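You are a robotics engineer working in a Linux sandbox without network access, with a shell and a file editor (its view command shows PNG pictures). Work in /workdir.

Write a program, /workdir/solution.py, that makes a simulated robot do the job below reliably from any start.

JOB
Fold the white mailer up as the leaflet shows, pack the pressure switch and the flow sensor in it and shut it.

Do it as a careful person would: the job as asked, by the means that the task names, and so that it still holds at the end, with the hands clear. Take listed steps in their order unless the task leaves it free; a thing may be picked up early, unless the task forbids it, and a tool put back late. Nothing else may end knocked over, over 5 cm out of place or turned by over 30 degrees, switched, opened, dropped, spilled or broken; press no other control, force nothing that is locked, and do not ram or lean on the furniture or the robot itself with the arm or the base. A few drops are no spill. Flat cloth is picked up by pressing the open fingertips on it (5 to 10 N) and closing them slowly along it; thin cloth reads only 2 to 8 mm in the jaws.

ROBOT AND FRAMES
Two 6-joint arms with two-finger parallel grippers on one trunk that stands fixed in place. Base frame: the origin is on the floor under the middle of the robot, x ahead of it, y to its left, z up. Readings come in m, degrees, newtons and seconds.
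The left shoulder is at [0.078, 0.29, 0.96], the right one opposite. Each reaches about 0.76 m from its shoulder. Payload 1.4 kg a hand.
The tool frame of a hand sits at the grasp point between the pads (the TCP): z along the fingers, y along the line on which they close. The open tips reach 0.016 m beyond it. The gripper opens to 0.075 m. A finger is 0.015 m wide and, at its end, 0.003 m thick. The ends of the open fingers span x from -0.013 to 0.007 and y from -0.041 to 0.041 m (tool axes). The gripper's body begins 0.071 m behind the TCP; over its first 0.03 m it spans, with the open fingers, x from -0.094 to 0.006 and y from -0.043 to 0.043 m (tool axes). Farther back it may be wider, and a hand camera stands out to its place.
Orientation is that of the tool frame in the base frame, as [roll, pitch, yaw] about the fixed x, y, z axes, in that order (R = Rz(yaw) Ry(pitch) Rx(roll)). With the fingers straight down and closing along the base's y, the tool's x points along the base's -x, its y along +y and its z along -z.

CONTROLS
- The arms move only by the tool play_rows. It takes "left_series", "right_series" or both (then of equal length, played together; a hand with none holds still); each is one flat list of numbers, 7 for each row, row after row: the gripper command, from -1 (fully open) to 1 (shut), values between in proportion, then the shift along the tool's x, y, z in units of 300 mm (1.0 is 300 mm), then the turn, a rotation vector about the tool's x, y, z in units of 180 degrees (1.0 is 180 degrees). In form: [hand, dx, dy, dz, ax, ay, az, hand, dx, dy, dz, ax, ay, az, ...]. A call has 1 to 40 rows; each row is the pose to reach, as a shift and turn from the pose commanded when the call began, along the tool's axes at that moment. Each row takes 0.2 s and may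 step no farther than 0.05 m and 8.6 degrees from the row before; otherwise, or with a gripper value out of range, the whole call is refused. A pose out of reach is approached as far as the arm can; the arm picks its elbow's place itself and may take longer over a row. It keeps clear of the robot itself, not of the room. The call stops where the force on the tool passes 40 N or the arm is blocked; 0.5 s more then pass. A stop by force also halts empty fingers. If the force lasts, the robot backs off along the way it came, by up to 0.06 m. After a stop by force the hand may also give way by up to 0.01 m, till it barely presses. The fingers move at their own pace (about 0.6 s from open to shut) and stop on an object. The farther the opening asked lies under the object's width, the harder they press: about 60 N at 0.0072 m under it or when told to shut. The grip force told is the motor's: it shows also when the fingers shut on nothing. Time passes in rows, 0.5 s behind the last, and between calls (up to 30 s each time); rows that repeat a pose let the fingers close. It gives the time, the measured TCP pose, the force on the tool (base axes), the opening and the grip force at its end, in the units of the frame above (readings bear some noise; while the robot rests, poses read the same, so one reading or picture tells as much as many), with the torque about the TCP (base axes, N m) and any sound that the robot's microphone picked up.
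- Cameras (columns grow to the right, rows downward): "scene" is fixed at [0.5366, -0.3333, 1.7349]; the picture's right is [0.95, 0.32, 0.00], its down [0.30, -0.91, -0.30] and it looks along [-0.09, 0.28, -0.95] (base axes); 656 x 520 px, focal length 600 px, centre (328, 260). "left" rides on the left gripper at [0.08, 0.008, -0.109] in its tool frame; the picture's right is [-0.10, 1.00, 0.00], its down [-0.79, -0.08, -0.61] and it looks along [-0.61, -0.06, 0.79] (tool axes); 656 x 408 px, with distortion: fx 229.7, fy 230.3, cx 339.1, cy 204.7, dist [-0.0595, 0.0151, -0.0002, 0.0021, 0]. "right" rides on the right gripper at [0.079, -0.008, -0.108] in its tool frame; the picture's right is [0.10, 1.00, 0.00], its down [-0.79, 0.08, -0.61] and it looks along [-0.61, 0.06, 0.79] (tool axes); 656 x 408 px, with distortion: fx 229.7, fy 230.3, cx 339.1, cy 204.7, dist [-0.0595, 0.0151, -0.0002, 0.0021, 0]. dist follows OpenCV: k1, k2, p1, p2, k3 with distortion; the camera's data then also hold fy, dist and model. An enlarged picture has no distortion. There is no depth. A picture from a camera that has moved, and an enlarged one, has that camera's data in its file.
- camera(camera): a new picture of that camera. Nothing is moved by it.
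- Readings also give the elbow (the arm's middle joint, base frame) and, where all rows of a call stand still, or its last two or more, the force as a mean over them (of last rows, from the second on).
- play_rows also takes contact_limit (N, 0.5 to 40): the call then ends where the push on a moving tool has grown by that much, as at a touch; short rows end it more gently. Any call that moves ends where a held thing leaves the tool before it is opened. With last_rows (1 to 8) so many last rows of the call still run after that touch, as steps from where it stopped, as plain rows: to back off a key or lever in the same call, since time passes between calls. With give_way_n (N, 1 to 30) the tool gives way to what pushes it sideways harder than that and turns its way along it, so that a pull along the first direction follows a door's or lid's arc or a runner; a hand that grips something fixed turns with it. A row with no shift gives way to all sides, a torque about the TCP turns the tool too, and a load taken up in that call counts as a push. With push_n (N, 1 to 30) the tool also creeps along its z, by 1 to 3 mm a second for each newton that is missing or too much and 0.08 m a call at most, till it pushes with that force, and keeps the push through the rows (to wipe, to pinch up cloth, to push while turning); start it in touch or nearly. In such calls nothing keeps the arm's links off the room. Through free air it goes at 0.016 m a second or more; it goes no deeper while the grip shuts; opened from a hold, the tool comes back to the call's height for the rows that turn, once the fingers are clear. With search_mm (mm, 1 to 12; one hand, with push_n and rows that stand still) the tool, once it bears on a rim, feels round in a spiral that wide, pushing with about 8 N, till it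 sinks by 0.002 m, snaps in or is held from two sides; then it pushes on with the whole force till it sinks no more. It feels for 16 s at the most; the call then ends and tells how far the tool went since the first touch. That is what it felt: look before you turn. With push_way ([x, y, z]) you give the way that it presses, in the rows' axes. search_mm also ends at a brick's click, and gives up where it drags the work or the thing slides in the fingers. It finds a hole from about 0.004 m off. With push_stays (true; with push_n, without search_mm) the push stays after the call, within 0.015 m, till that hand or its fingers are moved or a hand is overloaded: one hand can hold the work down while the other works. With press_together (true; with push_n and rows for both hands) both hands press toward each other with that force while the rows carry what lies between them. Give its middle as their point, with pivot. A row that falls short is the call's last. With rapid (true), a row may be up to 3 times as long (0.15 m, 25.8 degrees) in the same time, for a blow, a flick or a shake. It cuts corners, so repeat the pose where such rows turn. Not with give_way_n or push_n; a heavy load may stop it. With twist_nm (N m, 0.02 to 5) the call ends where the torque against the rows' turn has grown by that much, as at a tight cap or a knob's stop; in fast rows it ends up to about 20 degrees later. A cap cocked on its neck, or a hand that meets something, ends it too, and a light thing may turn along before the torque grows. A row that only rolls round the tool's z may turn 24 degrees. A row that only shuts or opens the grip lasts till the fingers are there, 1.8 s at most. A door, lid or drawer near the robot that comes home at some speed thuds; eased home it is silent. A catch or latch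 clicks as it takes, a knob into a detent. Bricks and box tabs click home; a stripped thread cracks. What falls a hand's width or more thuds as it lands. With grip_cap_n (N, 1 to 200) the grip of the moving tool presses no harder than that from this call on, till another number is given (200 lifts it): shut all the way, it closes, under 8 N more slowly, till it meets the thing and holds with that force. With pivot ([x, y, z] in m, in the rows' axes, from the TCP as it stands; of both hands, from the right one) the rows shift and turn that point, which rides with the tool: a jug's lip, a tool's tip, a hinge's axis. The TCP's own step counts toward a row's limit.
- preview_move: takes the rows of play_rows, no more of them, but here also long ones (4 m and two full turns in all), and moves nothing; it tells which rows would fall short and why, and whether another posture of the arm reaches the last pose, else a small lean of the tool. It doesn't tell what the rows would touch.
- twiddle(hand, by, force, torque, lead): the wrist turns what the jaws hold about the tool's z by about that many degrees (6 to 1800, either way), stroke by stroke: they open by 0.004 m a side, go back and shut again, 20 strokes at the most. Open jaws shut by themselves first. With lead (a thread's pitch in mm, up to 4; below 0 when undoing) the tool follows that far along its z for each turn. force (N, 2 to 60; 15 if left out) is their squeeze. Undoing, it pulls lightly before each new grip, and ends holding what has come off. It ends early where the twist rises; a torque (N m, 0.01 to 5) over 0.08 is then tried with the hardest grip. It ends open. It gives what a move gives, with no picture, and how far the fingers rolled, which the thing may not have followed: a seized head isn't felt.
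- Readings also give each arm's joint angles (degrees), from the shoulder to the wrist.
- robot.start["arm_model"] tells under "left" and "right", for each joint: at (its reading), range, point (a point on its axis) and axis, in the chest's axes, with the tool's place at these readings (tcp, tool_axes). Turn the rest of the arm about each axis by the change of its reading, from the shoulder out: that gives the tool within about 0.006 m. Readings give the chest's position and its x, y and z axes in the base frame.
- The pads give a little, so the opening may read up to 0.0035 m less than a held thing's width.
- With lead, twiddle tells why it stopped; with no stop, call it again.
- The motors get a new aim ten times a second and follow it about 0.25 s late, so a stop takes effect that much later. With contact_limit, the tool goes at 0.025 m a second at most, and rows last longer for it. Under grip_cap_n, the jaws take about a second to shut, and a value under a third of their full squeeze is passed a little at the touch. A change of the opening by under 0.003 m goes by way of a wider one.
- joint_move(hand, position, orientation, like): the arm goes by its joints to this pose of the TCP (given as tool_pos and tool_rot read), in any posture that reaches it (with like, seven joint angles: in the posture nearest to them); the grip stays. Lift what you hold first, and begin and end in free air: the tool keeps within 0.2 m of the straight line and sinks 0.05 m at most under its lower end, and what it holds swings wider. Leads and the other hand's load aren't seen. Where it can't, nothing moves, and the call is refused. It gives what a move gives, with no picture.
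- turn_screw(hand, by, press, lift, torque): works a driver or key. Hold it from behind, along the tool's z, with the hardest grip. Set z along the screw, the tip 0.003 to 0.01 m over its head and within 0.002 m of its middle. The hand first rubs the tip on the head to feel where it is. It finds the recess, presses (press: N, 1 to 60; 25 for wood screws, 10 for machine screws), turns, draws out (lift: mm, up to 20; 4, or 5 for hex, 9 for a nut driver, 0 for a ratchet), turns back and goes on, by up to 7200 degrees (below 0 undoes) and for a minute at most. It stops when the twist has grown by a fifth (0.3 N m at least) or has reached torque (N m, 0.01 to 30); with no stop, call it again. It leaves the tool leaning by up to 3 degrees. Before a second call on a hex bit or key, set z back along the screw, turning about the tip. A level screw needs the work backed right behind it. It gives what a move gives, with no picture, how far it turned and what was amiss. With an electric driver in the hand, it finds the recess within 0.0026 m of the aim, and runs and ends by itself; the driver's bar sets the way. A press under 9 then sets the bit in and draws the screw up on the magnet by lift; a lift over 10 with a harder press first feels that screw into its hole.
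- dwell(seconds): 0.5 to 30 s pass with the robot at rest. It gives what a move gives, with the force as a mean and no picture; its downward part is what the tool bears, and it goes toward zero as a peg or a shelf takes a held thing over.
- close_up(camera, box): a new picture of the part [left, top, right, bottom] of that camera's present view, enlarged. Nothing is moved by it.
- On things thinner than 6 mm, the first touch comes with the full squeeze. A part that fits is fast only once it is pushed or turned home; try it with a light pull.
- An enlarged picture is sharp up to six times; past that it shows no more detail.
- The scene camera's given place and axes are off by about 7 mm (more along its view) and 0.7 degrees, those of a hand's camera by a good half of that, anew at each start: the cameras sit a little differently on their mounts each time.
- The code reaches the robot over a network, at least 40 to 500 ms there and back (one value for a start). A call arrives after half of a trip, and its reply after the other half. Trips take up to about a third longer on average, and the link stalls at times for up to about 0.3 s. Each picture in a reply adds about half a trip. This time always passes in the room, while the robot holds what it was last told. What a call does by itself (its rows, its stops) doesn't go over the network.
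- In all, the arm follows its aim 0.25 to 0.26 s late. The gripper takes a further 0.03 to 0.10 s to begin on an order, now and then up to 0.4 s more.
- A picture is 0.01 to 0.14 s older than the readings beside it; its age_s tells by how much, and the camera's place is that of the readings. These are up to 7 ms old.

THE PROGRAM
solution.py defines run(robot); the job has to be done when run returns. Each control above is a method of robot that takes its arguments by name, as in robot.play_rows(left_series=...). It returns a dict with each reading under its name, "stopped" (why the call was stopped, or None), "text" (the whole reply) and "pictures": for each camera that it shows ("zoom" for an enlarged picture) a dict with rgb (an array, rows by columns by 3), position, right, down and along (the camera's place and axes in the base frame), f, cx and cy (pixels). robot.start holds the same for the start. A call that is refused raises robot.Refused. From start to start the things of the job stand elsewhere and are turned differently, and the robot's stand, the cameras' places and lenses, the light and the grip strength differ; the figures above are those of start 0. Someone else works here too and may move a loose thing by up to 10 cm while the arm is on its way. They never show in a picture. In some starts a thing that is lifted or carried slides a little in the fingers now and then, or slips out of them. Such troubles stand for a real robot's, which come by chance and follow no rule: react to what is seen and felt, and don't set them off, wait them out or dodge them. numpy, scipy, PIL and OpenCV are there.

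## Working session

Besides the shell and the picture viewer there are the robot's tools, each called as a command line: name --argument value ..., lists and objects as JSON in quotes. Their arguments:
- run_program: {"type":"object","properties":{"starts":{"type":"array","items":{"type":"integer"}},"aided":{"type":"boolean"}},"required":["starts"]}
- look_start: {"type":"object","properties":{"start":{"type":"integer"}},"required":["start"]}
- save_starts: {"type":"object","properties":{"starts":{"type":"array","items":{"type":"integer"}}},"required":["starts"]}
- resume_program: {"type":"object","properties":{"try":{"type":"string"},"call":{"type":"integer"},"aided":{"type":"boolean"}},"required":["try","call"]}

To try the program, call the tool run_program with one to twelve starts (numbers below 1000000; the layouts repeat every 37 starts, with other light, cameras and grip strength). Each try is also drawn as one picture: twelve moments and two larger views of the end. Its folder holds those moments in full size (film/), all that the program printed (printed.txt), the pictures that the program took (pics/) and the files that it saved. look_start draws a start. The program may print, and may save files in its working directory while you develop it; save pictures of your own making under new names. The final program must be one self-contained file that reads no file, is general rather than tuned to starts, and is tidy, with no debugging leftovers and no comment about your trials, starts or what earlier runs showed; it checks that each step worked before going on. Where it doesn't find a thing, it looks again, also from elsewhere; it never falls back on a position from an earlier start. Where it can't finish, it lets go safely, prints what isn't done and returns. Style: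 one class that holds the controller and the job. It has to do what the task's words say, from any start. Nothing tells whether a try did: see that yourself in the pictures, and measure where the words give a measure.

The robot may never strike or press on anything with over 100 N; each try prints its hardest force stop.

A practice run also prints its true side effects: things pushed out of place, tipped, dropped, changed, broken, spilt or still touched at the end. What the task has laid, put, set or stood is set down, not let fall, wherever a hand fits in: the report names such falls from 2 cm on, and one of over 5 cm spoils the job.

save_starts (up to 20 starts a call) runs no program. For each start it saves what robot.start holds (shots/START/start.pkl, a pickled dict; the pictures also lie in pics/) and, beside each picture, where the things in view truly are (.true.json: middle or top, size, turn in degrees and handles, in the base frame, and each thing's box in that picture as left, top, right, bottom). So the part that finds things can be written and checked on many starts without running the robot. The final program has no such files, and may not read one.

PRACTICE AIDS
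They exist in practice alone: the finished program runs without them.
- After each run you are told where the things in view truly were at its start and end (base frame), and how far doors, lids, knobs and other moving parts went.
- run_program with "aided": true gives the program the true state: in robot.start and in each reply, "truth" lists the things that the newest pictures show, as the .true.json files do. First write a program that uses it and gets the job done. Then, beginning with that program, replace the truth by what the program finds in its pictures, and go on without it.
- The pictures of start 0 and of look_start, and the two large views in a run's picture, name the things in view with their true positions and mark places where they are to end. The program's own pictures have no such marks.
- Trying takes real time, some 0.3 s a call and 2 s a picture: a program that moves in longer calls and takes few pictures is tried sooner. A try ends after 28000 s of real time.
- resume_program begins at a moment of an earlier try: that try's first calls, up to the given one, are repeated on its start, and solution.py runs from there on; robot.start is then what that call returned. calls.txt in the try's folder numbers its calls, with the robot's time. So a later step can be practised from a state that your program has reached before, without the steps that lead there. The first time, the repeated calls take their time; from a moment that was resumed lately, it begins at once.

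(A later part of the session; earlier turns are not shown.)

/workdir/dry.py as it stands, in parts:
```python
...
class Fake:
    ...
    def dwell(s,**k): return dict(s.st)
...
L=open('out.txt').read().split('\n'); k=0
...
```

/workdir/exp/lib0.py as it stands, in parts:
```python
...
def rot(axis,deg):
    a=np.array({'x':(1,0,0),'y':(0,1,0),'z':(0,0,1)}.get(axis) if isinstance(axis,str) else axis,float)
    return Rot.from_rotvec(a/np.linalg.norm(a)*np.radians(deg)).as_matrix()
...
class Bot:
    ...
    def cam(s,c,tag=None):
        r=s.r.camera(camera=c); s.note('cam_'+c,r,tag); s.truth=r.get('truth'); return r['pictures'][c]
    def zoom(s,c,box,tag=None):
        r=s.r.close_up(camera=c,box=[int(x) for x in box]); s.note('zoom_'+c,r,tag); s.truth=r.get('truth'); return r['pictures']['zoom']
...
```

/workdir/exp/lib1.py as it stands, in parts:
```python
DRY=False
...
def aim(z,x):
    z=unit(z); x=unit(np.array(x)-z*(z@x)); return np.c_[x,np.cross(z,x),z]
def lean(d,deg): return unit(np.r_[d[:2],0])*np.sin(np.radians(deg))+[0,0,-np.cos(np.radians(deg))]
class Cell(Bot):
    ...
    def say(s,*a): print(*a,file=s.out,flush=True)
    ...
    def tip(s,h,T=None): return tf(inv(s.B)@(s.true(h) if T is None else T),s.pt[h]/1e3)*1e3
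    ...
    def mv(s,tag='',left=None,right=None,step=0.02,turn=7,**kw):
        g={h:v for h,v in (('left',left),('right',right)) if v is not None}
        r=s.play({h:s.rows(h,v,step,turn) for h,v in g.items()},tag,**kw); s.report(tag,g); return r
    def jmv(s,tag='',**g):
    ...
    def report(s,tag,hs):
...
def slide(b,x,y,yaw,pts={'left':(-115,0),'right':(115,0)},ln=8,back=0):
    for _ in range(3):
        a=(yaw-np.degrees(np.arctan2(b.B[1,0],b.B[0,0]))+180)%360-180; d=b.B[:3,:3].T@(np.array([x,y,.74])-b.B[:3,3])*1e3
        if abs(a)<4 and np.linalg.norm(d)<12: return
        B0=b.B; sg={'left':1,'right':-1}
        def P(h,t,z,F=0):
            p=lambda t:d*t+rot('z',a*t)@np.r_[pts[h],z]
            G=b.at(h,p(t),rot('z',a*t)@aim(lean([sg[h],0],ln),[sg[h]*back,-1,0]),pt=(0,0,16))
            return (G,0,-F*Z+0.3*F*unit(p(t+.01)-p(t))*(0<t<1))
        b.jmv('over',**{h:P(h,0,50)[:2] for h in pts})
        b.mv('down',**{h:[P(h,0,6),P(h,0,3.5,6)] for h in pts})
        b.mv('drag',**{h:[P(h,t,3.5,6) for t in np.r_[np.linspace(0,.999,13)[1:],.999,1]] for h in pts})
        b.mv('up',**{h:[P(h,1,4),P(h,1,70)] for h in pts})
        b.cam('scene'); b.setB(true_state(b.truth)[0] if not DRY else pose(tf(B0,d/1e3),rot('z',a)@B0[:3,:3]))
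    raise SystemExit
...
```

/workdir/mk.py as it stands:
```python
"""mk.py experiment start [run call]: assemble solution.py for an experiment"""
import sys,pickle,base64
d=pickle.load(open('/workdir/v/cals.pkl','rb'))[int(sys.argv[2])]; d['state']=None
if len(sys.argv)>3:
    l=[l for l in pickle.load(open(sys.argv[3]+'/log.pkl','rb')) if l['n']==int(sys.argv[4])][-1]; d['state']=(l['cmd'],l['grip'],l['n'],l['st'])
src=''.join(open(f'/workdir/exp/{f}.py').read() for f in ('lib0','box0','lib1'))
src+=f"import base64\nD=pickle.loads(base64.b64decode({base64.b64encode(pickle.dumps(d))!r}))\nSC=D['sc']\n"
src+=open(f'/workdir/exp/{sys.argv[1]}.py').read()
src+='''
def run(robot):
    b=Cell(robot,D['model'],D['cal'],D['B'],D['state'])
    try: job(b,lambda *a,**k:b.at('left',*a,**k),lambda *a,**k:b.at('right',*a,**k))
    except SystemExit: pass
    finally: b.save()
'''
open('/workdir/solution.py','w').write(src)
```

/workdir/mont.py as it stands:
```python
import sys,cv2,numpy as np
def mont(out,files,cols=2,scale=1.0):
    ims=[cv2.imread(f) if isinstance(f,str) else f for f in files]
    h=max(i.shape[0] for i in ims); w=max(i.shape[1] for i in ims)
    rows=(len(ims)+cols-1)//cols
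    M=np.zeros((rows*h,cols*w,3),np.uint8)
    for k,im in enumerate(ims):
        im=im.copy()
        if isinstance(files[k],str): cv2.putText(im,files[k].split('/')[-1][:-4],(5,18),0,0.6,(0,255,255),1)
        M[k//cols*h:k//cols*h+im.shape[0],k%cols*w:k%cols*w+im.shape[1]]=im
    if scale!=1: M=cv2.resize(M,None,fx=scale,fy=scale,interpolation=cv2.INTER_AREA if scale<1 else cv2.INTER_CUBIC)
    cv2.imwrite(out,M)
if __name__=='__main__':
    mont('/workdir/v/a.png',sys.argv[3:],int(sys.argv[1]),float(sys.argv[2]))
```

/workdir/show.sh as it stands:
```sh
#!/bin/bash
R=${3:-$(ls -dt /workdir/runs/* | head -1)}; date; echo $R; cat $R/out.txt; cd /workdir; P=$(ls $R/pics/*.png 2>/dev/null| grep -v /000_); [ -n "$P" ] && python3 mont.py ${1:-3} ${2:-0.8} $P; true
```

run_program --starts '[14]' --aided true

```text
start 14: the program ran to its end; ended at 26 s after 15 calls; force stops 0; side effects: none; picture: runs/026_start14/film.png
truly, at the start (base frame, m): white mailer middle [0.365, 0.002, 0.741], turned -73.0 degrees; pressure switch middle [0.685, -0.111, 0.754], turned -123.0 degrees; white mailer inside top [0.369, 0.003, 0.743], turned -73.0 degrees; flow sensor middle [0.755, -0.166, 0.754], turned -133.0 degrees; white mailer left front ear middle [0.26, 0.076, 0.741], turned to -0.0 degrees (shut 90.0, open 0.0); white mailer left outer wall middle [0.332, 0.108, 0.741], turned to -0.0 degrees (shut 90.0, open 0.0); white mailer left wall top middle [0.323, 0.137, 0.741], turned to -0.0 degrees (shut 90.0, open 0.0); white mailer left inner wall middle [0.314, 0.166, 0.741], turned to -0.0 degrees (shut 90.0, open 0.0); white mailer front wall middle [0.29, -0.022, 0.741], turned to 0.0 degrees (shut 90.0, open 0.0); white mailer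 left back ear middle [0.408, 0.123, 0.741], turned to 0.0 degrees (shut 90.0, open 0.0); white mailer back wall middle [0.441, 0.025, 0.741], turned to -0.0 degrees (shut 90.0, open 0.0); white mailer right front ear middle [0.322, -0.119, 0.741], turned to -0.0 degrees (shut 90.0, open 0.0); white mailer left lid wing middle [0.487, 0.136, 0.741], turned to 0.0 degrees (shut 90.0, open 0.0); white mailer right outer wall middle [0.398, -0.104, 0.741], turned to -0.0 degrees (shut 90.0, open 0.0); white mailer lid middle [0.514, 0.048, 0.741], turned to -0.0 degrees (shut 90.0, open 0.0); white mailer right back ear middle [0.47, -0.073, 0.741], turned to 0.0 degrees (shut 90.0, open 0.0)
truly, at the end (base frame, m): white mailer middle [0.393, 0.064, 0.742], turned -42.0 degrees; pressure switch middle [0.685, -0.111, 0.754], turned -123.0 degrees; white mailer inside top [0.396, 0.067, 0.743], turned -42.0 degrees; flow sensor middle [0.755, -0.166, 0.754], turned -133.0 degrees; white mailer right front ear middle [0.419, -0.062, 0.742], turned to 0.0 degrees (shut 90.0, open 0.0); white mailer left outer wall middle [0.31, 0.137, 0.741], turned to -0.0 degrees (shut 90.0, open 0.0); white mailer left wall top middle [0.287, 0.158, 0.742], turned to 0.4 degrees (shut 90.0, open 0.0); white mailer left inner wall middle [0.265, 0.178, 0.742], turned to -0.0 degrees (shut 90.0, open 0.0); white mailer right outer wall middle [0.477, -0.01, 0.742], turned to 0.0 degrees (shut 90.0, open 0.0); white mailer right wall top middle [0.5, -0.03, 0.742], turned to 0.0 degrees (shut 90.0, open 0.0); white mailer left back ear middle [0.368, 0.19, 0.742], turned to 0.1 degrees (shut 90.0, open 0.0); white mailer left front ear middle [0.265, 0.074, 0.742], turned to 0.0 degrees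 (shut 90.0, open 0.0); white mailer right inner wall middle [0.522, -0.05, 0.742], turned to 0.0 degrees (shut 90.0, open 0.0); white mailer front wall middle [0.341, 0.005, 0.742], turned to 0.0 degrees (shut 90.0, open 0.0); white mailer right back ear middle [0.521, 0.054, 0.742], turned to 0.1 degrees (shut 90.0, open 0.0); white mailer back wall middle [0.446, 0.123, 0.742], turned to -0.0 degrees (shut 90.0, open 0.0)
truly, parts that move: white mailer left front ear turns from 90 (shut) to 0 (open) degrees: -0 at the start, -0 to -0 on the way, 0 at the end; white mailer left outer wall turns from 90 (shut) to 0 (open) degrees: -0 at the start, -0 to -0 on the way, -0 at the end; white mailer left wall top turns from 90 (shut) to 0 (open) degrees: -0 at the start, -0 to 0.4 on the way, 0.4 at the end; white mailer left inner wall turns from 90 (shut) to 0 (open) degrees: -0 at the start, -0 to -0 on the way, -0 at the end; white mailer front wall turns from 90 (shut) to 0 (open) degrees: 0 at the start, 0 to 0.1 on the way, 0 at the end; white mailer left back ear turns from 90 (shut) to 0 (open) degrees: 0 at the start, 0 to 0.1 on the way, 0.1 at the end; white mailer back wall turns from 90 (shut) to 0 (open) degrees: -0 at the start, -0 to -0 on the way, -0 at the end; white mailer right front ear turns from 90 (shut) to 0 (open) degrees: -0 at the start, -0 to -0 on the way, 0 at the end
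```

```bash
cd /workdir && ./show.sh 3 0.8
```

```text
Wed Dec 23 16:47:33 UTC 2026
/workdir/runs/026_start14
1 over: L c[-115 0 50] t[-116.3 0.8 50.8] F[0.8 -0.9 -2.6] o0 R c[100 -78 50] t[100.2 -77.8 50.9] F[-0.9 -0.2 -2.2] o0 box[0 0 1] -73 0 |
2 down: L c[-115 0 3] t[-117. 1. 4.2] F[1. -1. -9.] o0 R c[100 -78 3] t[100.5 -78.7 3.5] F[-0.3 -0.1 -5.8] o0 |
3 drag: L c[-158 -17 3] t[-152.9 -13.5 4.4] F[-2. -0.1 -3.7] o0 R c[61 49 3] t[63.2 45.7 3.1] F[-0.5 0.2 -4.8] o0 box[-42 37 1] -48 0 |
4 up: L c[-158 -17 70] t[-158.1 -18.2 69.1] F[-1.6 0.5 3.7] o0 R c[61 49 70] t[61.8 48.7 67.3] F[-0.1 0.2 3.6] o0 box[-42 37 2] -48 0 |
6 over: L c[-115 0 50] t[-116.6 0.6 49.8] F[0.3 -0.6 -0.4] o0 R c[100 -78 50] t[99.6 -79.1 49.2] F[0. 0.4 1.3] o0 box[0 0 2] -48 0 |
7 down: L c[-115 0 4] t[-118.2 0.5 4.3] F[1.8 -1.5 -11.8] o0 R c[100 -78 4] t[100.3 -76.7 2.7] F[-0.1 -0. -5. ] o0 box[0 0 1] -48 0 |
8 drag: L c[-128 -1 4] t[-123.3 -0. 4.5] F[-1.3 0.2 -5.4] o0 R c[99 -32 4] t[99. -37.3 3.1] F[-0.2 1. -4.9] o0 box[-4 10 1] -42 0 |
9 up: L c[-128 -1 70] t[-127.9 -2.3 69.3] F[-1.2 1.2 3.5] o0 R c[99 -32 70] t[99.4 -33. 67.4] F[-0.2 0.2 3.4] o0 box[-4 10 2] -42 0 |
11 over: L c[-115 0 50] t[-116. -0.7 49.2] F[-0.5 0.5 2.7] o0 R c[100 -78 50] t[99.6 -78.6 50. ] F[-0. 0.4 0.1] o0 box[0 0 2] -42 0 |
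12 down: L c[-115 0 3] t[-117.7 0.6 4.5] F[1.9 -1.8 -12.7] o0 R c[100 -78 3] t[100.1 -76.9 2.5] F[-0.1 0.1 -4.8] o0 box[0 0 1] -42 0 |
13 drag: L c[-124 2 3] t[-119.3 1.2 4.4] F[-1.6 1.1 -4. ] o0 R c[98 -53 3] t[98.6 -58.3 3.2] F[-0.3 0.9 -5. ] o0 box[-1 1 1] -42 0 |
14 up: L c[-124 2 70] t[-123.9 1.2 69.4] F[-1.1 1.1 3.3] o0 R c[98 -53 70] t[98.8 -54.7 67. ] F[-0.4 -0.3 4.3] o0 box[-1 1 2] -42 0 |
```

```bash
cd /workdir && cat > exp/e12.py <<'E'
def job(b,L,R):
    OL=lambda l:aim(lean([1,0],l),[0,-1,0])
    O=lambda ly,lx:rot('y',ly)@rot('x',lx)@aim([0,0,-1],[0,-1,0])
    b.jmv('over',left=(L([-60,0,50],OL(45)),0),right=(R([60,0,50],O(8,0)),0)); b.cam('right')
    b.mv('hold',left=[L([-60,0,6]),(L([-60,0,3.5]),[0,0,-25])])
    for ly,lx,g in ((8,0,0),(0,0,10),(0,12,10)):
        b.say('--',ly,lx,g)
        b.mv('down',right=[(R([50,0,10],O(ly,lx)),g),R([50,0,6]),(R([50,0,3]),[0,0,-8])])
        for u in (60,70,82,95): b.mv('drag',right=R([u,0,3]),step=.004)
        b.mv('up',right=[(R([80,0,4]),[0,0,0]),R([75,0,20])])
    b.mv('up',left=[(L([-60,0,4]),[0,0,0]),L([-100,0,40])])
    b.mv('down',right=[(R([50,0,10],O(0,0)),g),R([50,0,6]),(R([50,0,3]),[0,0,-16])])
    for u in (60,70,82,95): b.mv('drag',right=R([u,0,3]),step=.004)
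    b.mv('up',right=[(R([80,0,4]),[0,0,0]),R([75,0,20])])
E
python3 mk.py e12 14 && python3 dry.py 14
```

```text
time 48 calls 27
```

run_program --starts '[14]' --aided true

```text
start 14: the program ran to its end; ended at 43 s after 28 calls; force stops 0; side effects: none; picture: runs/027_start14/film.png
truly, at the start (base frame, m): white mailer middle [0.365, 0.002, 0.741], turned -73.0 degrees; pressure switch middle [0.685, -0.111, 0.754], turned -123.0 degrees; white mailer inside top [0.369, 0.003, 0.743], turned -73.0 degrees; flow sensor middle [0.755, -0.166, 0.754], turned -133.0 degrees; white mailer left front ear middle [0.26, 0.076, 0.741], turned to -0.0 degrees (shut 90.0, open 0.0); white mailer left outer wall middle [0.332, 0.108, 0.741], turned to -0.0 degrees (shut 90.0, open 0.0); white mailer left wall top middle [0.323, 0.137, 0.741], turned to -0.0 degrees (shut 90.0, open 0.0); white mailer left inner wall middle [0.314, 0.166, 0.741], turned to -0.0 degrees (shut 90.0, open 0.0); white mailer front wall middle [0.29, -0.022, 0.741], turned to 0.0 degrees (shut 90.0, open 0.0); white mailer left back ear middle [0.408, 0.123, 0.741], turned to 0.0 degrees (shut 90.0, open 0.0); white mailer back wall middle [0.441, 0.025, 0.741], turned to -0.0 degrees (shut 90.0, open 0.0); white mailer right front ear middle [0.322, -0.119, 0.741], turned to -0.0 degrees (shut 90.0, open 0.0); white mailer left lid wing middle [0.487, 0.136, 0.741], turned to 0.0 degrees (shut 90.0, open 0.0); white mailer right outer wall middle [0.398, -0.104, 0.741], turned to -0.0 degrees (shut 90.0, open 0.0); white mailer lid middle [0.514, 0.048, 0.741], turned to -0.0 degrees (shut 90.0, open 0.0); white mailer right back ear middle [0.47, -0.073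, 0.741], turned to 0.0 degrees (shut 90.0, open 0.0)
truly, at the end (base frame, m): white mailer middle [0.372, -0.017, 0.741], turned -72.0 degrees; pressure switch middle [0.685, -0.111, 0.754], turned -123.0 degrees; white mailer inside top [0.375, -0.016, 0.743], turned -72.0 degrees; flow sensor middle [0.755, -0.166, 0.754], turned -133.0 degrees; white mailer left wall top middle [0.328, 0.118, 0.742], turned to 0.0 degrees (shut 90.0, open 0.0); white mailer left outer wall middle [0.337, 0.088, 0.742], turned to 0.0 degrees (shut 90.0, open 0.0); white mailer left inner wall middle [0.319, 0.146, 0.742], turned to 0.0 degrees (shut 90.0, open 0.0); white mailer right outer wall middle [0.406, -0.123, 0.742], turned to 0.3 degrees (shut 90.0, open 0.0); white mailer right wall top middle [0.415, -0.152, 0.742], turned to -0.0 degrees (shut 90.0, open 0.0); white mailer right front ear middle [0.329, -0.139, 0.742], turned to 0.2 degrees (shut 90.0, open 0.0); white mailer left back ear middle [0.414, 0.104, 0.742], turned to 0.0 degrees (shut 90.0, open 0.0); white mailer right back ear middle [0.477, -0.091, 0.742], turned to 0.3 degrees (shut 90.0, open 0.0); white mailer left front ear middle [0.266, 0.056, 0.742], turned to 0.0 degrees (shut 90.0, open 0.0); white mailer front wall middle [0.297, -0.042, 0.742], turned to 0.2 degrees (shut 90.0, open 0.0); white mailer back wall middle [0.447, 0.007, 0.741], turned to 0.0 degrees (shut 90.0, open 0.0); white mailer right inner wall middle [0.424, -0.181, 0.742], turned to -0.0 degrees (shut 90.0, open 0.0)
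truly, parts that move: white mailer left front ear turns from 90 (shut) to 0 (open) degrees: -0 at the start, -0 to -0 on the way, 0 at the end; white mailer left outer wall turns from 90 (shut) to 0 (open) degrees: -0 at the start, -0 to 0.1 on the way, 0 at the end; white mailer left wall top turns from 90 (shut) to 0 (open) degrees: -0 at the start, -0 to -0 on the way, 0 at the end; white mailer left inner wall turns from 90 (shut) to 0 (open) degrees: -0 at the start, -0 to -0 on the way, 0 at the end; white mailer front wall turns from 90 (shut) to 0 (open) degrees: 0 at the start, 0 to 0.2 on the way, 0.2 at the end; white mailer left back ear turns from 90 (shut) to 0 (open) degrees: 0 at the start, 0 to 0 on the way, 0 at the end; white mailer back wall turns from 90 (shut) to 0 (open) degrees: -0 at the start, -0 to 0.1 on the way, 0 at the end; white mailer right front ear turns from 90 (shut) to 0 (open) degrees: -0 at the start, -0 to 0.2 on the way, 0.2 at the end
```

```bash
cd /workdir && ./show.sh 3 0.8
```

```text
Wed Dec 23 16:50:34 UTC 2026
/workdir/runs/027_start14
1 over: L c[-60 0 50] t[-59.9 1.2 49.6] F[0.1 -0.2 0.8] o0 R c[60 0 50] t[60.9 -0.3 50. ] F[-0.4 -0.1 -0.1] o0 box[0 0 1] -73 0 |
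3 hold: L c[-60 0 3] t[-64.1 -3.4 0.4] F[1.9 -0.1 -25.7] o0 |
-- 8 0 0
4 down: R c[50 0 3] t[52.8 -1.2 2.4] F[-0.7 -0. -7.5] o0 |
5 drag: R c[60 0 3] t[55.5 -0.5 2.4] F[1.8 0.3 -5.8] o0 box[1 0 1] -73 0 |
6 drag: R c[70 0 3] t[58.2 -0.2 2.6] F[4.9 0.8 -4.1] o0 |
7 drag: R c[82 0 3] t[68.4 -0.4 2.7] F[6.1 0.7 -3.7] o0 |
8 drag: R c[95 0 3] t[81. -0.4 2. ] F[6.2 0.6 -2.2] o0 |
9 up: R c[75 0 20] t[74.7 -1.2 18.4] F[0.7 0.6 2.7] o0 |
-- 0 0 10
10 down: R c[50 0 3] t[51.4 -1.8 3. ] F[-0.4 0.2 -8.2] o10 |
11 drag: R c[60 0 3] t[53. -1.8 3.3] F[2.7 0.5 -6.3] o10 |
12 drag: R c[70 0 3] t[55.3 -1.5 3.6] F[6.1 1.1 -4.6] o10 |
13 drag: R c[82 0 3] t[67.2 -1. 3.7] F[6.2 0.8 -4.9] o10 |
14 drag: R c[95 0 3] t[76.2 -1. 3.2] F[8. 1. -2.6] o9 |
15 up: R c[75 0 20] t[74.4 -1.5 18.4] F[0.9 0.5 2.9] o10 |
-- 0 12 10
16 down: R c[50 0 3] t[51.6 -0.1 3. ] F[-0.6 -0.4 -8.2] o10 |
17 drag: R c[60 0 3] t[53.8 0.1 3.2] F[1.9 0.2 -6.6] o10 |
18 drag: R c[70 0 3] t[55.2 0.4 3.8] F[5.7 0.5 -5. ] o10 |
19 drag: R c[82 0 3] t[66.3 0.5 4.1] F[6. 0.7 -5.4] o10 |
20 drag: R c[95 0 3] t[76.6 0.4 3.2] F[7.5 0.8 -3. ] o9 |
21 up: R c[75 0 20] t[74. -0.8 18.9] F[1. 0.4 2.1] o10 |
22 up: L c[-100 0 40] t[-100.6 1.6 38.8] F[-1.1 -0.5 1.1] o0 box[1 0 2] -73 0 |
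23 down: R c[50 0 3] t[51.6 -3. 2.1] F[-0.1 0.2 -14.4] o10 box[1 0 1] -73 0 |
24 drag: R c[60 0 3] t[53.1 -2.5 2.3] F[2.7 0.8 -12.8] o10 |
25 drag: R c[70 0 3] t[54.9 -2.5 2.6] F[6.2 1.3 -10.7] o9 box[2 -1 1] -73 0 |
26 drag: R c[82 0 3] t[65.5 -2.1 2.9] F[6.8 1.1 -10.6] o9 box[9 0 1] -72 0 |
27 drag: R c[95 0 3] t[78.3 -1.4 3. ] F[6.5 1.1 -11.1] o10 box[19 0 1] -72 0 |
28 up: R c[75 0 20] t[74.4 -1.7 18.6] F[1. 0.3 2.8] o10 box[20 1 1] -72 0 |
```

```bash
cd /workdir && sed -i "s/0.3\*F\*unit/0.55*F*unit/; s/P(h,0,3.5,6)/P(h,0,3,13)/; s/P(h,t,3.5,6)/P(h,t,3,13)/; s/abs(a)<4 and np.linalg.norm(d)<12/abs(a)<6 and np.linalg.norm(d)<15/" exp/lib1.py && python3 mk.py e11 14 && python3 dry.py 14
```

```text
time 24 calls 10
```

run_program --starts '[14]' --aided true

```text
start 14: the program ran to its end; ended at 46 s after 29 calls; force stops 0; side effects: mailer is still touched; picture: runs/028_start14/film.png
truly, at the start (base frame, m): white mailer middle [0.365, 0.002, 0.741], turned -73.0 degrees; pressure switch middle [0.685, -0.111, 0.754], turned -123.0 degrees; white mailer inside top [0.369, 0.003, 0.743], turned -73.0 degrees; flow sensor middle [0.755, -0.166, 0.754], turned -133.0 degrees; white mailer left front ear middle [0.26, 0.076, 0.741], turned to -0.0 degrees (shut 90.0, open 0.0); white mailer left outer wall middle [0.332, 0.108, 0.741], turned to -0.0 degrees (shut 90.0, open 0.0); white mailer left wall top middle [0.323, 0.137, 0.741], turned to -0.0 degrees (shut 90.0, open 0.0); white mailer left inner wall middle [0.314, 0.166, 0.741], turned to -0.0 degrees (shut 90.0, open 0.0); white mailer front wall middle [0.29, -0.022, 0.741], turned to 0.0 degrees (shut 90.0, open 0.0); white mailer left back ear middle [0.408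, 0.123, 0.741], turned to 0.0 degrees (shut 90.0, open 0.0); white mailer back wall middle [0.441, 0.025, 0.741], turned to -0.0 degrees (shut 90.0, open 0.0); white mailer right front ear middle [0.322, -0.119, 0.741], turned to -0.0 degrees (shut 90.0, open 0.0); white mailer left lid wing middle [0.487, 0.136, 0.741], turned to 0.0 degrees (shut 90.0, open 0.0); white mailer right outer wall middle [0.398, -0.104, 0.741], turned to -0.0 degrees (shut 90.0, open 0.0); white mailer lid middle [0.514, 0.048, 0.741], turned to -0.0 degrees (shut 90.0, open 0.0); white mailer right back ear middle [0.47, -0.073, 0.741], turned to 0.0 degrees (shut 90.0, open 0.0)
truly, at the end (base frame, m): white mailer middle [0.391, 0.067, 0.741], turned -40.0 degrees; pressure switch middle [0.685, -0.111, 0.754], turned -123.0 degrees; white mailer inside top [0.393, 0.07, 0.743], turned -40.0 degrees; flow sensor middle [0.755, -0.166, 0.754], turned -133.0 degrees; white mailer left back ear middle [0.362, 0.192, 0.742], turned to 0.1 degrees (shut 90.0, open 0.0); white mailer left outer wall middle [0.306, 0.138, 0.742], turned to 0.1 degrees (shut 90.0, open 0.0); white mailer front wall middle [0.34, 0.006, 0.742], turned to -0.0 degrees (shut 90.0, open 0.0); white mailer back wall middle [0.442, 0.127, 0.742], turned to 0.1 degrees (shut 90.0, open 0.0); white mailer right front ear middle [0.419, -0.059, 0.742], turned to 0.6 degrees (shut 90.0, open 0.0); white mailer left wall top middle [0.282, 0.158, 0.742], turned to 0.6 degrees (shut 90.0, open 0.0); white mailer left inner wall middle [0.259, 0.177, 0.742], turned to -0.0 degrees (shut 90.0, open 0.0); white mailer left front ear middle [0.262, 0.073, 0.742], turned to 0.1 degrees (shut 90.0, open 0.0); white mailer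 left lid wing middle [0.422, 0.246, 0.742], turned to 0.0 degrees (shut 90.0, open 0.0); white mailer lid middle [0.491, 0.186, 0.742], turned to -0.0 degrees (shut 90.0, open 0.0); white mailer right outer wall middle [0.475, -0.005, 0.742], turned to 0.2 degrees (shut 90.0, open 0.0); white mailer right wall top middle [0.499, -0.025, 0.742], turned to 0.0 degrees (shut 90.0, open 0.0)
truly, parts that move: white mailer left front ear turns from 90 (shut) to 0 (open) degrees: -0 at the start, -0 to 0.1 on the way, 0.1 at the end; white mailer left outer wall turns from 90 (shut) to 0 (open) degrees: -0 at the start, -0.1 to 0.1 on the way, 0.1 at the end; white mailer left wall top turns from 90 (shut) to 0 (open) degrees: -0 at the start, -0 to 0.6 on the way, 0.6 at the end; white mailer left inner wall turns from 90 (shut) to 0 (open) degrees: -0 at the start, -0 to -0 on the way, -0 at the end; white mailer front wall turns from 90 (shut) to 0 (open) degrees: 0 at the start, 0 to 2.2 on the way, -0 at the end; white mailer left back ear turns from 90 (shut) to 0 (open) degrees: 0 at the start, 0 to 0.1 on the way, 0.1 at the end; white mailer back wall turns from 90 (shut) to 0 (open) degrees: -0 at the start, -0 to 0.1 on the way, 0.1 at the end; white mailer right front ear turns from 90 (shut) to 0 (open) degrees: -0 at the start, -0.1 to 0.6 on the way, 0.6 at the end
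```

```bash
cd /workdir && ./show.sh 3 0.8
```

```text
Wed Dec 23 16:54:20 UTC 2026
/workdir/runs/028_start14
1 over: L c[-115 0 50] t[-116.3 0.8 50.8] F[0.8 -0.9 -2.6] o0 R c[100 -78 50] t[100.2 -77.8 50.9] F[-0.9 -0.2 -2.2] o0 box[0 0 1] -73 0 |
2 down: L c[-115 0 3] t[-117.1 0.5 3.4] F[1.1 -0.8 -15.2] o0 R c[100 -78 3] t[102. -78.8 2.5] F[-0.7 0.1 -12.4] o0 |
3 drag: L c[-158 -17 3] t[-157.5 -18.5 3.9] F[0.6 0.5 -16.5] o0 R c[61 49 3] t[61.4 48.3 1.5] F[-0. 0.3 -11.1] o0 box[-55 43 1] -41 0 |
4 up: L c[-158 -17 70] t[-157.3 -17.5 69.7] F[-0.8 0.4 1.8] o0 R c[61 49 70] t[61.3 48.4 66.6] F[0.2 0.6 4.4] o0 box[-55 43 2] -41 0 |
6 over: L c[-50 30 50] t[-50.2 30.1 50.8] F[3.2 -1.7 -3.4] o0 R c[35 -115 50] t[36. -117.1 47.4] F[-0.4 1.5 -0.2] o0 box[-3 -7 2] -43 0 |
8 hold: L c[-50 30 3] t[-56.5 27.6 1. ] F[7. -2.1 -26.3] o0 box[-2 -6 1] -43 0 |
--- front 3.5 4
9 down: R c[40 -113 1] t[38.3 -113.2 4. ] F[-1.9 9.7 -7.3] o4 |
10 in: R c[40 -106 1] t[41.2 -102.2 4.8] F[-0.2 4.1 -4.2] o4 box[-2 -5 1] -42 0 |
11 arc: R c[40 -104 9] t[42.7 -97.2 15.2] F[0.4 0.1 -0.4] o4 |
12 arc: R c[40 -99 25] t[42.1 -96.6 27.6] F[-0.4 3.2 -2.5] o4 |
13 off: R c[40 -117 12] t[40.1 -117. 12.1] F[-0.7 2. -1.1] o4 |
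--- front 3.5 6
14 down: R c[40 -113 1] t[39.5 -113.3 2.9] F[-2.1 8.5 -7.6] o4 |
15 in: R c[40 -106 1] t[42.3 -106.8 2.9] F[-4.3 21.3 -14.9] o4 box[0 -1 1] -41 0 |
16 arc: R c[40 -104 9] t[43.5 -105.5 5.7] F[-1. 5.1 0.6] o4 |
17 arc: R c[40 -99 25] t[43.3 -95.4 27.5] F[-0.5 0.7 -0.7] o4 |
18 off: R c[40 -117 12] t[39.8 -116.7 11.9] F[-0.5 -0.3 0.2] o4 |
--- front 6 6
19 down: R c[40 -113 1] t[40.2 -113.2 2.1] F[-1.3 5. -3.6] o6 |
20 in: R c[40 -106 1] t[41. -106.7 2.2] F[-2.9 16.7 -11.1] o6 |
21 arc: R c[40 -104 9] t[41.9 -106.1 5.4] F[-0.8 5.5 -0.6] o6 box[0 0 1] -40 0 | front=2
22 arc: R c[40 -99 25] t[43.5 -94.7 28.2] F[-0.1 0.8 -1.4] o6 | front=0
23 off: R c[40 -117 12] t[40.2 -116.7 11.7] F[-0.3 -0.1 -0.4] o6 |
--- front 0 6
24 down: R c[40 -113 1] t[39. -113.9 1.4] F[-0.9 4.2 -3.2] o0 |
25 in: R c[40 -106 1] t[40.9 -106.7 2.3] F[-2.8 16.9 -11.1] o0 |
26 arc: R c[40 -104 9] t[43.4 -96.9 15.7] F[-0.2 3.4 -1.8] o0 box[1 1 1] -40 0 |
27 arc: R c[40 -99 25] t[43.9 -94.8 28.7] F[-1. 2.8 -2.9] o0 |
28 off: R c[40 -117 12] t[40.4 -116.7 12.4] F[-0.9 2.2 -1.5] o0 |
```

```bash
cd /workdir && cat >> exp/lib1.py <<'E'
def peek(b,h,w=55):
    b.zoom(h,[(345 if h=='right' else 333)-w,188-w*.62,(345 if h=='right' else 333)+w,188+w*.62]); b.report('peek',[])
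E
cat > exp/e13.py <<'E'
def job(b,L,R):
    OR=lambda l:aim(lean([0,1],l),[-1,0,0])
    g=12
    b.mv('down',right=[(R([40,-114,10],OR(45),pt=(0,0,16)),g)])
    sg=-np.sign(OR(45)[1,1])
    b.mv('down',right=[R([40,-111,6],OR(45),pt=(0,sg*g/2,16)),R([40,-110,1])]); peek(b,'right')
    for v,z in ((-107,0),(-105,0),(-103.5,2),(-102.5,4),(-102,6),(-102,8),(-101.5,11),(-101,14)):
        b.mv('s',right=R([40,v,z]),step=.001); peek(b,'right')
E
python3 mk.py e13 14 runs/028_start14 28 && python3 dry.py 14
```

```text
29 down {'rbeam': (34, 'cam')}
time 14 calls 19
```

resume_program --try "028_start14" --call 28 --aided true

```text
start 14: the program ran to its end; ended at 59 s after 19 calls; force stops 0; side effects: mailer is still touched; picture: runs/029_start14/film.png
truly, at the start (base frame, m): white mailer middle [0.365, 0.002, 0.741], turned -73.0 degrees; pressure switch middle [0.685, -0.111, 0.754], turned -123.0 degrees; white mailer inside top [0.369, 0.003, 0.743], turned -73.0 degrees; flow sensor middle [0.755, -0.166, 0.754], turned -133.0 degrees; white mailer left front ear middle [0.26, 0.076, 0.741], turned to -0.0 degrees (shut 90.0, open 0.0); white mailer left outer wall middle [0.332, 0.108, 0.741], turned to -0.0 degrees (shut 90.0, open 0.0); white mailer left wall top middle [0.323, 0.137, 0.741], turned to -0.0 degrees (shut 90.0, open 0.0); white mailer left inner wall middle [0.314, 0.166, 0.741], turned to -0.0 degrees (shut 90.0, open 0.0); white mailer front wall middle [0.29, -0.022, 0.741], turned to 0.0 degrees (shut 90.0, open 0.0); white mailer left back ear middle [0.408, 0.123, 0.741], turned to 0.0 degrees (shut 90.0, open 0.0); white mailer back wall middle [0.441, 0.025, 0.741], turned to -0.0 degrees (shut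 90.0, open 0.0); white mailer right front ear middle [0.322, -0.119, 0.741], turned to -0.0 degrees (shut 90.0, open 0.0); white mailer left lid wing middle [0.487, 0.136, 0.741], turned to 0.0 degrees (shut 90.0, open 0.0); white mailer right outer wall middle [0.398, -0.104, 0.741], turned to -0.0 degrees (shut 90.0, open 0.0); white mailer lid middle [0.514, 0.048, 0.741], turned to -0.0 degrees (shut 90.0, open 0.0); white mailer right back ear middle [0.47, -0.073, 0.741], turned to 0.0 degrees (shut 90.0, open 0.0)
truly, at the end (base frame, m): white mailer middle [0.391, 0.066, 0.741], turned -40.0 degrees; pressure switch middle [0.685, -0.111, 0.754], turned -123.0 degrees; white mailer inside top [0.393, 0.069, 0.743], turned -40.0 degrees; flow sensor middle [0.755, -0.166, 0.754], turned -133.0 degrees; white mailer front wall middle [0.34, 0.006, 0.742], turned to -0.0 degrees (shut 90.0, open 0.0); white mailer left back ear middle [0.363, 0.192, 0.742], turned to 0.1 degrees (shut 90.0, open 0.0); white mailer left outer wall middle [0.306, 0.138, 0.742], turned to 0.1 degrees (shut 90.0, open 0.0); white mailer right front ear middle [0.419, -0.059, 0.742], turned to 0.6 degrees (shut 90.0, open 0.0); white mailer back wall middle [0.442, 0.127, 0.742], turned to 0.1 degrees (shut 90.0, open 0.0); white mailer left wall top middle [0.282, 0.158, 0.742], turned to 0.5 degrees (shut 90.0, open 0.0); white mailer left inner wall middle [0.259, 0.177, 0.742], turned to -0.0 degrees (shut 90.0, open 0.0); white mailer left front ear middle [0.263, 0.073, 0.742], turned to 0.1 degrees (shut 90.0, open 0.0); white mailer left lid wing middle [0.422, 0.246, 0.742], turned to 0.0 degrees (shut 90.0, open 0.0); white mailer right outer wall middle [0.476, -0.005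, 0.742], turned to 0.2 degrees (shut 90.0, open 0.0); white mailer lid middle [0.492, 0.186, 0.742], turned to -0.1 degrees (shut 90.0, open 0.0); white mailer right wall top middle [0.499, -0.025, 0.742], turned to 0.0 degrees (shut 90.0, open 0.0)
truly, parts that move: white mailer left front ear turns from 90 (shut) to 0 (open) degrees: -0 at the start, -0 to 0.1 on the way, 0.1 at the end; white mailer left outer wall turns from 90 (shut) to 0 (open) degrees: -0 at the start, -0.1 to 0.1 on the way, 0.1 at the end; white mailer left wall top turns from 90 (shut) to 0 (open) degrees: -0 at the start, -0 to 0.6 on the way, 0.5 at the end; white mailer left inner wall turns from 90 (shut) to 0 (open) degrees: -0 at the start, -0 to -0 on the way, -0 at the end; white mailer front wall turns from 90 (shut) to 0 (open) degrees: 0 at the start, 0 to 2.2 on the way, -0 at the end; white mailer left back ear turns from 90 (shut) to 0 (open) degrees: 0 at the start, 0 to 0.1 on the way, 0.1 at the end; white mailer back wall turns from 90 (shut) to 0 (open) degrees: -0 at the start, -0 to 0.1 on the way, 0.1 at the end; white mailer right front ear turns from 90 (shut) to 0 (open) degrees: -0 at the start, -0.1 to 0.6 on the way, 0.6 at the end
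```

```bash
cd /workdir && ./show.sh 3 0.8
```

```text
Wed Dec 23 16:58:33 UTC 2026
/workdir/runs/029_start14
29 down: R c[40 -114 10] t[39.4 -116. 9.4] F[-1.3 5.8 -5.1] o12 box[1 1 1] -40 0 |
30 down: R c[40 -110 1] t[39.1 -110.9 1.9] F[-1.4 6.2 -5. ] o12 |
31 peek: box[2 0 1] -40 0 |
32 s: R c[40 -107 0] t[39.1 -107.6 1.5] F[-1.7 7.9 -7.3] o12 |
33 peek: |
34 s: R c[40 -105 0] t[39.1 -106.7 1.6] F[-3.1 12.4 -11.2] o12 |
35 peek: |
36 s: R c[40 -104 2] t[39. -106.2 1.9] F[-2.2 10.1 -8.9] o12 |
37 peek: |
38 s: R c[40 -103 4] t[39.2 -106.2 2.6] F[-2.1 8.7 -7.2] o12 |
39 peek: |
40 s: R c[40 -102 6] t[38.9 -106.3 2.8] F[-0.6 3.5 -2.1] o12 |
41 peek: |
42 s: R c[40 -102 8] t[39.5 -105.7 5.5] F[-0.9 4.3 -2.6] o12 |
43 peek: |
44 s: R c[40 -102 11] t[40.4 -102. 10.3] F[-0. -0.3 0.5] o12 |
45 peek: |
46 s: R c[40 -101 14] t[40.4 -101.6 13. ] F[0.2 -1.1 0.9] o12 |
47 peek: |
```

View /workdir/v/a.png

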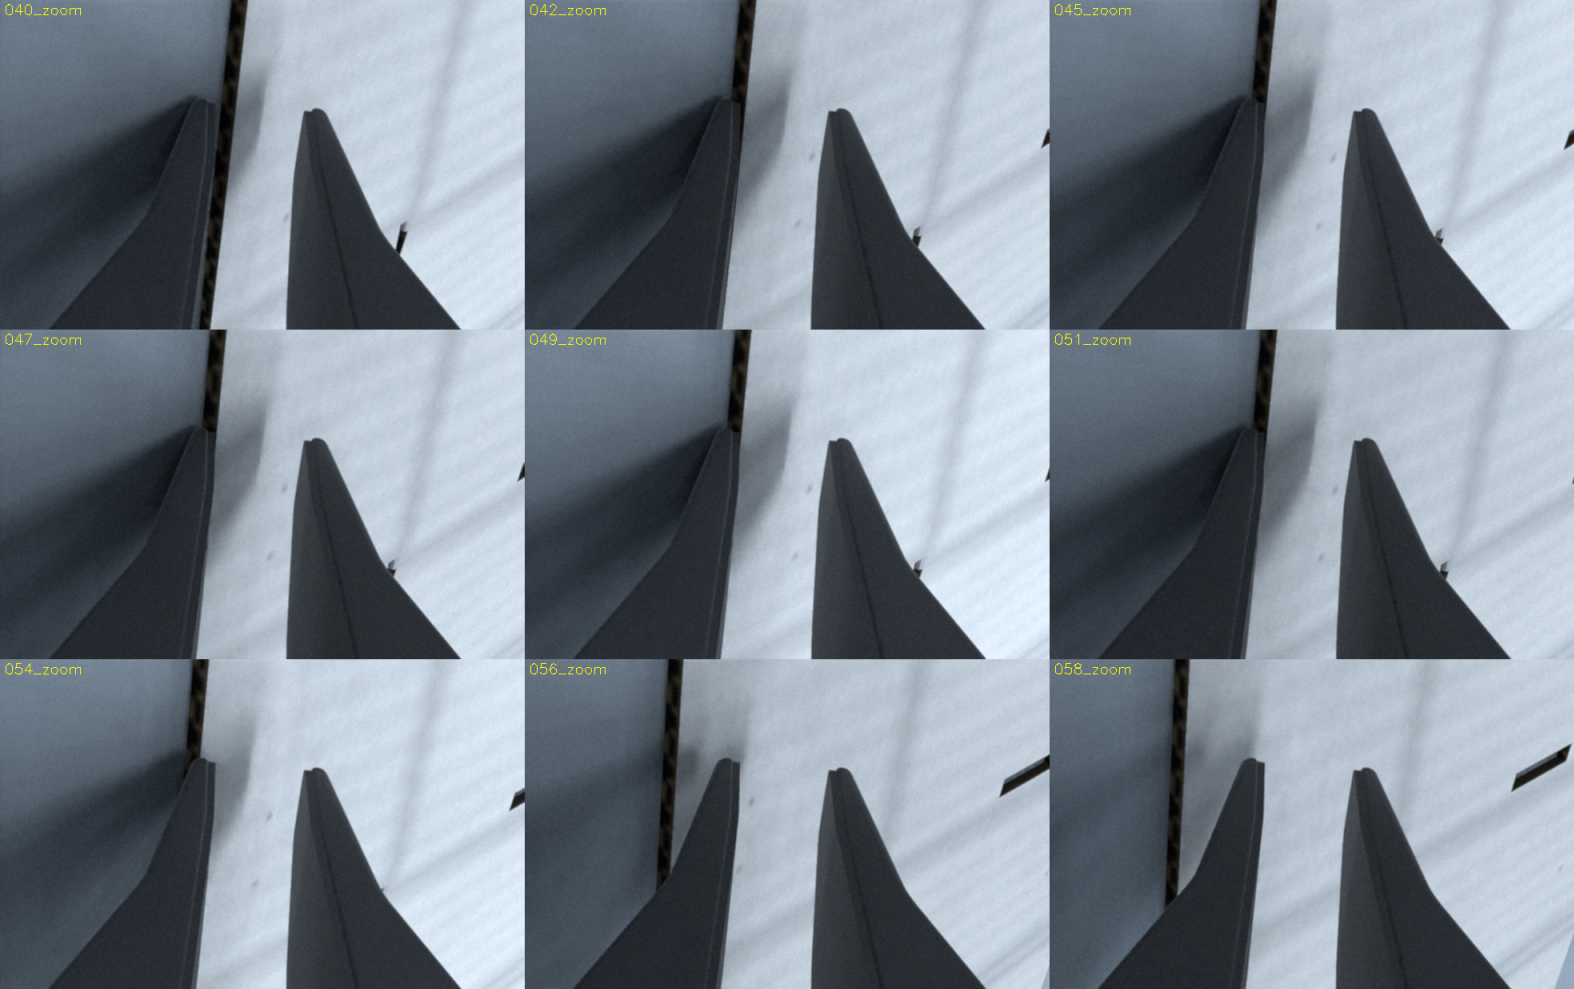

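```bash
cd /workdir && cat > exp/e13.py <<'E'
def job(b,L,R):
    b.mv('up',left=[(L([-50,30,50]),[0,0,0])],right=R([40,-130,70]))
    O=lambda a:rot('x',-a)@aim([0,0,-1],[-1,0,0])
    sg=np.sign(O(0)[1,1])
    b.jmv('over',left=(L([-35,-42,40],O(-2.4),pt=(0,sg*36,16)),72),right='P'); b.cam('left')
    b.mv('down',left=[L([-35,-42,7]),(L([-35,-42,3]),[0,0,-13])])
    b.mv('close',left=[(L([-35,-42,3]),0)],grip_cap_n=5); b.cam('left')
    g=64.6 if DRY else b.last['left_opening']*1e3
    b.pt['left']=np.array([0,sg*g/2,16]); p=b.tip('left',b.goal['left'])
    for a in (4,10,20,35,50):
        b.mv('tilt',left=L(p,O(a)),turn=3)
    b.cam('left')
    b.mv('open',left=[(L(p),75)])
    b.mv('up',left=[(L(p+[0,15,15]),[0,0,0]),L(p+[0,25,50])])
    dwell(b,2); b.cam('left')
E
python3 mk.py e13 14 runs/028_start14 28 && python3 dry.py 14
```

```text
29 up {'rbeam': (25, 'cam'), 'rjoint': (2, '3')}
30 over {'rjoint': (5, '3')}
time 19 calls 12
```

resume_program --try "028_start14" --call 28 --aided true

```text
start 14: the program ran to its end; ended at 72 s after 16 calls; force stops 0; side effects: none; picture: runs/030_start14/film.png
truly, at the start (base frame, m): white mailer middle [0.365, 0.002, 0.741], turned -73.0 degrees; pressure switch middle [0.685, -0.111, 0.754], turned -123.0 degrees; white mailer inside top [0.369, 0.003, 0.743], turned -73.0 degrees; flow sensor middle [0.755, -0.166, 0.754], turned -133.0 degrees; white mailer left front ear middle [0.26, 0.076, 0.741], turned to -0.0 degrees (shut 90.0, open 0.0); white mailer left outer wall middle [0.332, 0.108, 0.741], turned to -0.0 degrees (shut 90.0, open 0.0); white mailer left wall top middle [0.323, 0.137, 0.741], turned to -0.0 degrees (shut 90.0, open 0.0); white mailer left inner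 wall middle [0.314, 0.166, 0.741], turned to -0.0 degrees (shut 90.0, open 0.0); white mailer front wall middle [0.29, -0.022, 0.741], turned to 0.0 degrees (shut 90.0, open 0.0); white mailer left back ear middle [0.408, 0.123, 0.741], turned to 0.0 degrees (shut 90.0, open 0.0); white mailer back wall middle [0.441, 0.025, 0.741], turned to -0.0 degrees (shut 90.0, open 0.0); white mailer right front ear middle [0.322, -0.119, 0.741], turned to -0.0 degrees (shut 90.0, open 0.0); white mailer left lid wing middle [0.487, 0.136, 0.741], turned to 0.0 degrees (shut 90.0, open 0.0); white mailer right outer wall middle [0.398, -0.104, 0.741], turned to -0.0 degrees (shut 90.0, open 0.0); white mailer lid middle [0.514, 0.048, 0.741], turned to -0.0 degrees (shut 90.0, open 0.0); white mailer right back ear middle [0.47, -0.073, 0.741], turned to 0.0 degrees (shut 90.0, open 0.0)
truly, at the end (base frame, m): white mailer middle [0.376, 0.063, 0.741], turned -40.0 degrees; pressure switch middle [0.685, -0.111, 0.754], turned -123.0 degrees; white mailer inside top [0.379, 0.066, 0.743], turned -40.0 degrees; flow sensor middle [0.755, -0.166, 0.754], turned -133.0 degrees; white mailer front wall middle [0.326, 0.002, 0.742], turned to 0.2 degrees (shut 90.0, open 0.0); white mailer left outer wall middle [0.291, 0.134, 0.742], turned to 0.2 degrees (shut 90.0, open 0.0); white mailer left front ear middle [0.248, 0.068, 0.742], turned to 0.1 degrees (shut 90.0, open 0.0); white mailer back wall middle [0.427, 0.123, 0.741], turned to 0.0 degrees (shut 90.0, open 0.0); white mailer left wall top middle [0.267, 0.153, 0.742], turned to 0.5 degrees (shut 90.0, open 0.0); white mailer left back ear middle [0.347, 0.188, 0.742], turned to 0.1 degrees (shut 90.0, open 0.0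); white mailer right outer wall middle [0.461, -0.008, 0.742], turned to 0.1 degrees (shut 90.0, open 0.0); white mailer right front ear middle [0.405, -0.062, 0.742], turned to 0.6 degrees (shut 90.0, open 0.0); white mailer left inner wall middle [0.244, 0.173, 0.742], turned to -0.0 degrees (shut 90.0, open 0.0); white mailer right back ear middle [0.504, 0.057, 0.742], turned to 0.2 degrees (shut 90.0, open 0.0); white mailer right wall top middle [0.485, -0.028, 0.742], turned to 0.0 degrees (shut 90.0, open 0.0); white mailer lid middle [0.476, 0.183, 0.742], turned to 0.0 degrees (shut 90.0, open 0.0)
truly, parts that move: white mailer left front ear turns from 90 (shut) to 0 (open) degrees: -0 at the start, -0 to 0.1 on the way, 0.1 at the end; white mailer left outer wall turns from 90 (shut) to 0 (open) degrees: -0 at the start, -0 to 0.2 on the way, 0.2 at the end; white mailer left wall top turns from 90 (shut) to 0 (open) degrees: -0 at the start, -0 to 0.6 on the way, 0.5 at the end; white mailer left inner wall turns from 90 (shut) to 0 (open) degrees: -0 at the start, -0 to -0 on the way, -0 at the end; white mailer front wall turns from 90 (shut) to 0 (open) degrees: 0 at the start, 0 to 0.2 on the way, 0.2 at the end; white mailer left back ear turns from 90 (shut) to 0 (open) degrees: 0 at the start, 0 to 0.1 on the way, 0.1 at the end; white mailer back wall turns from 90 (shut) to 0 (open) degrees: -0 at the start, -0 to 0.1 on the way, 0 at the end; white mailer right front ear turns from 90 (shut) to 0 (open) degrees: -0 at the start, -0 to 0.6 on the way, 0.6 at the end
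```

```bash
cd /workdir && ./show.sh 2 0.8
```

```text
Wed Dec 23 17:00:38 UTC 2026
/workdir/runs/030_start14
29 up: L c[-50 30 50] t[-50.3 31.3 48.7] F[-2.6 0.4 3.4] o0 R c[40 -130 70] t[40.5 -130.3 70. ] F[-1.1 2.7 -2.4] o0 box[-6 -2 2] -40 0 |
30 over: L c[-35 -42 40] t[-33.6 -42.5 41.1] F[-0.5 0.7 -2.1] o72 R c[179 -434 187] t[178.5 -434. 186.6] F[-0. -0.4 2. ] o0 |
32 down: L c[-35 -42 3] t[-34.1 -43.4 3. ] F[-0. 0.8 -13.7] o72 box[-6 -2 1] -40 0 |
33 close: L c[-35 -42 3] t[-34.3 -43.4 3.1] F[-0.1 0.7 -13.7] o70 |
35 tilt: L c[-35 -43 3] t[-34.1 -39.1 3.1] F[-0.2 -1.3 -12.5] o57 box[-6 -4 1] -40 0 |
36 tilt: L c[-35 -43 3] t[-33.6 -35.3 1.9] F[-0.1 -2.6 -10.9] o36 box[-6 -8 1] -40 0 |
37 tilt: L c[-35 -43 3] t[-31.9 -34.4 -3.8] F[0.2 -1.7 -3.2] o9 box[-5 -16 1] -39 0 |
38 tilt: L c[-35 -43 3] t[-26.2 -29.7 -9.1] F[-0.4 -1.2 -1.8] o0 box[-6 -17 2] -39 0 |
39 tilt: L c[-35 -43 3] t[-24.8 -24.9 -17.1] F[-0.7 -1.5 -1.2] o0 box[-6 -17 1] -39 0 |
41 open: L c[-35 -43 3] t[-27.8 -48. 4.9] F[-2.2 3.2 -12.7] o74 box[-5 -16 1] -39 0 |
42 up: L c[-35 -18 53] t[-34.7 -19.4 51.3] F[0.1 2.6 2.6] o75 box[-8 -12 1] -40 0 |
43 dwell: |
```

```bash
cd /workdir && cat > exp/e13.py <<'E'
def job(b,L,R):
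    O=lambda a:rot('x',-a)@aim([0,0,-1],[-1,0,0])
    sg=np.sign(O(0)[1,1]); p=np.array([-35,-42,3.])
    G=lambda a,g,dv=0:(L(p+[0,dv,0],O(a),pt=(0,sg*g/2,16)),g)
    b.mv('close',left=[G(-2.4,63,-4)]*3); b.cam('left')
    for a,g in ((4,63),(10,63),(20,63),(35,63),(50,59.5)):
        b.mv('tilt',left=[G(a,g,-4)],turn=3)
    b.cam('left')
    b.mv('open',left=[G(50,75,-4)])
    b.mv('up',left=[(L(p),[0,0,0]),L(p+[0,15,15]),L(p+[0,25,50])])
    dwell(b,2); b.cam('left')
E
python3 mk.py e13 14 runs/030_start14 32 && python3 dry.py 14; cat runs/030_start14/calls.txt | cut -c1-80 | sed -n '27,36p'
```

```text
time 13 calls 9
27 44.5 s play_rows
28 45.6 s play_rows
29 47.2 s play_rows
30 50.5 s play_rows
31 50.5 s camera
32 52.5 s play_rows
33 58.0 s play_rows
34 58.1 s camera
35 59.5 s play_rows
36 60.8 s play_rows
```

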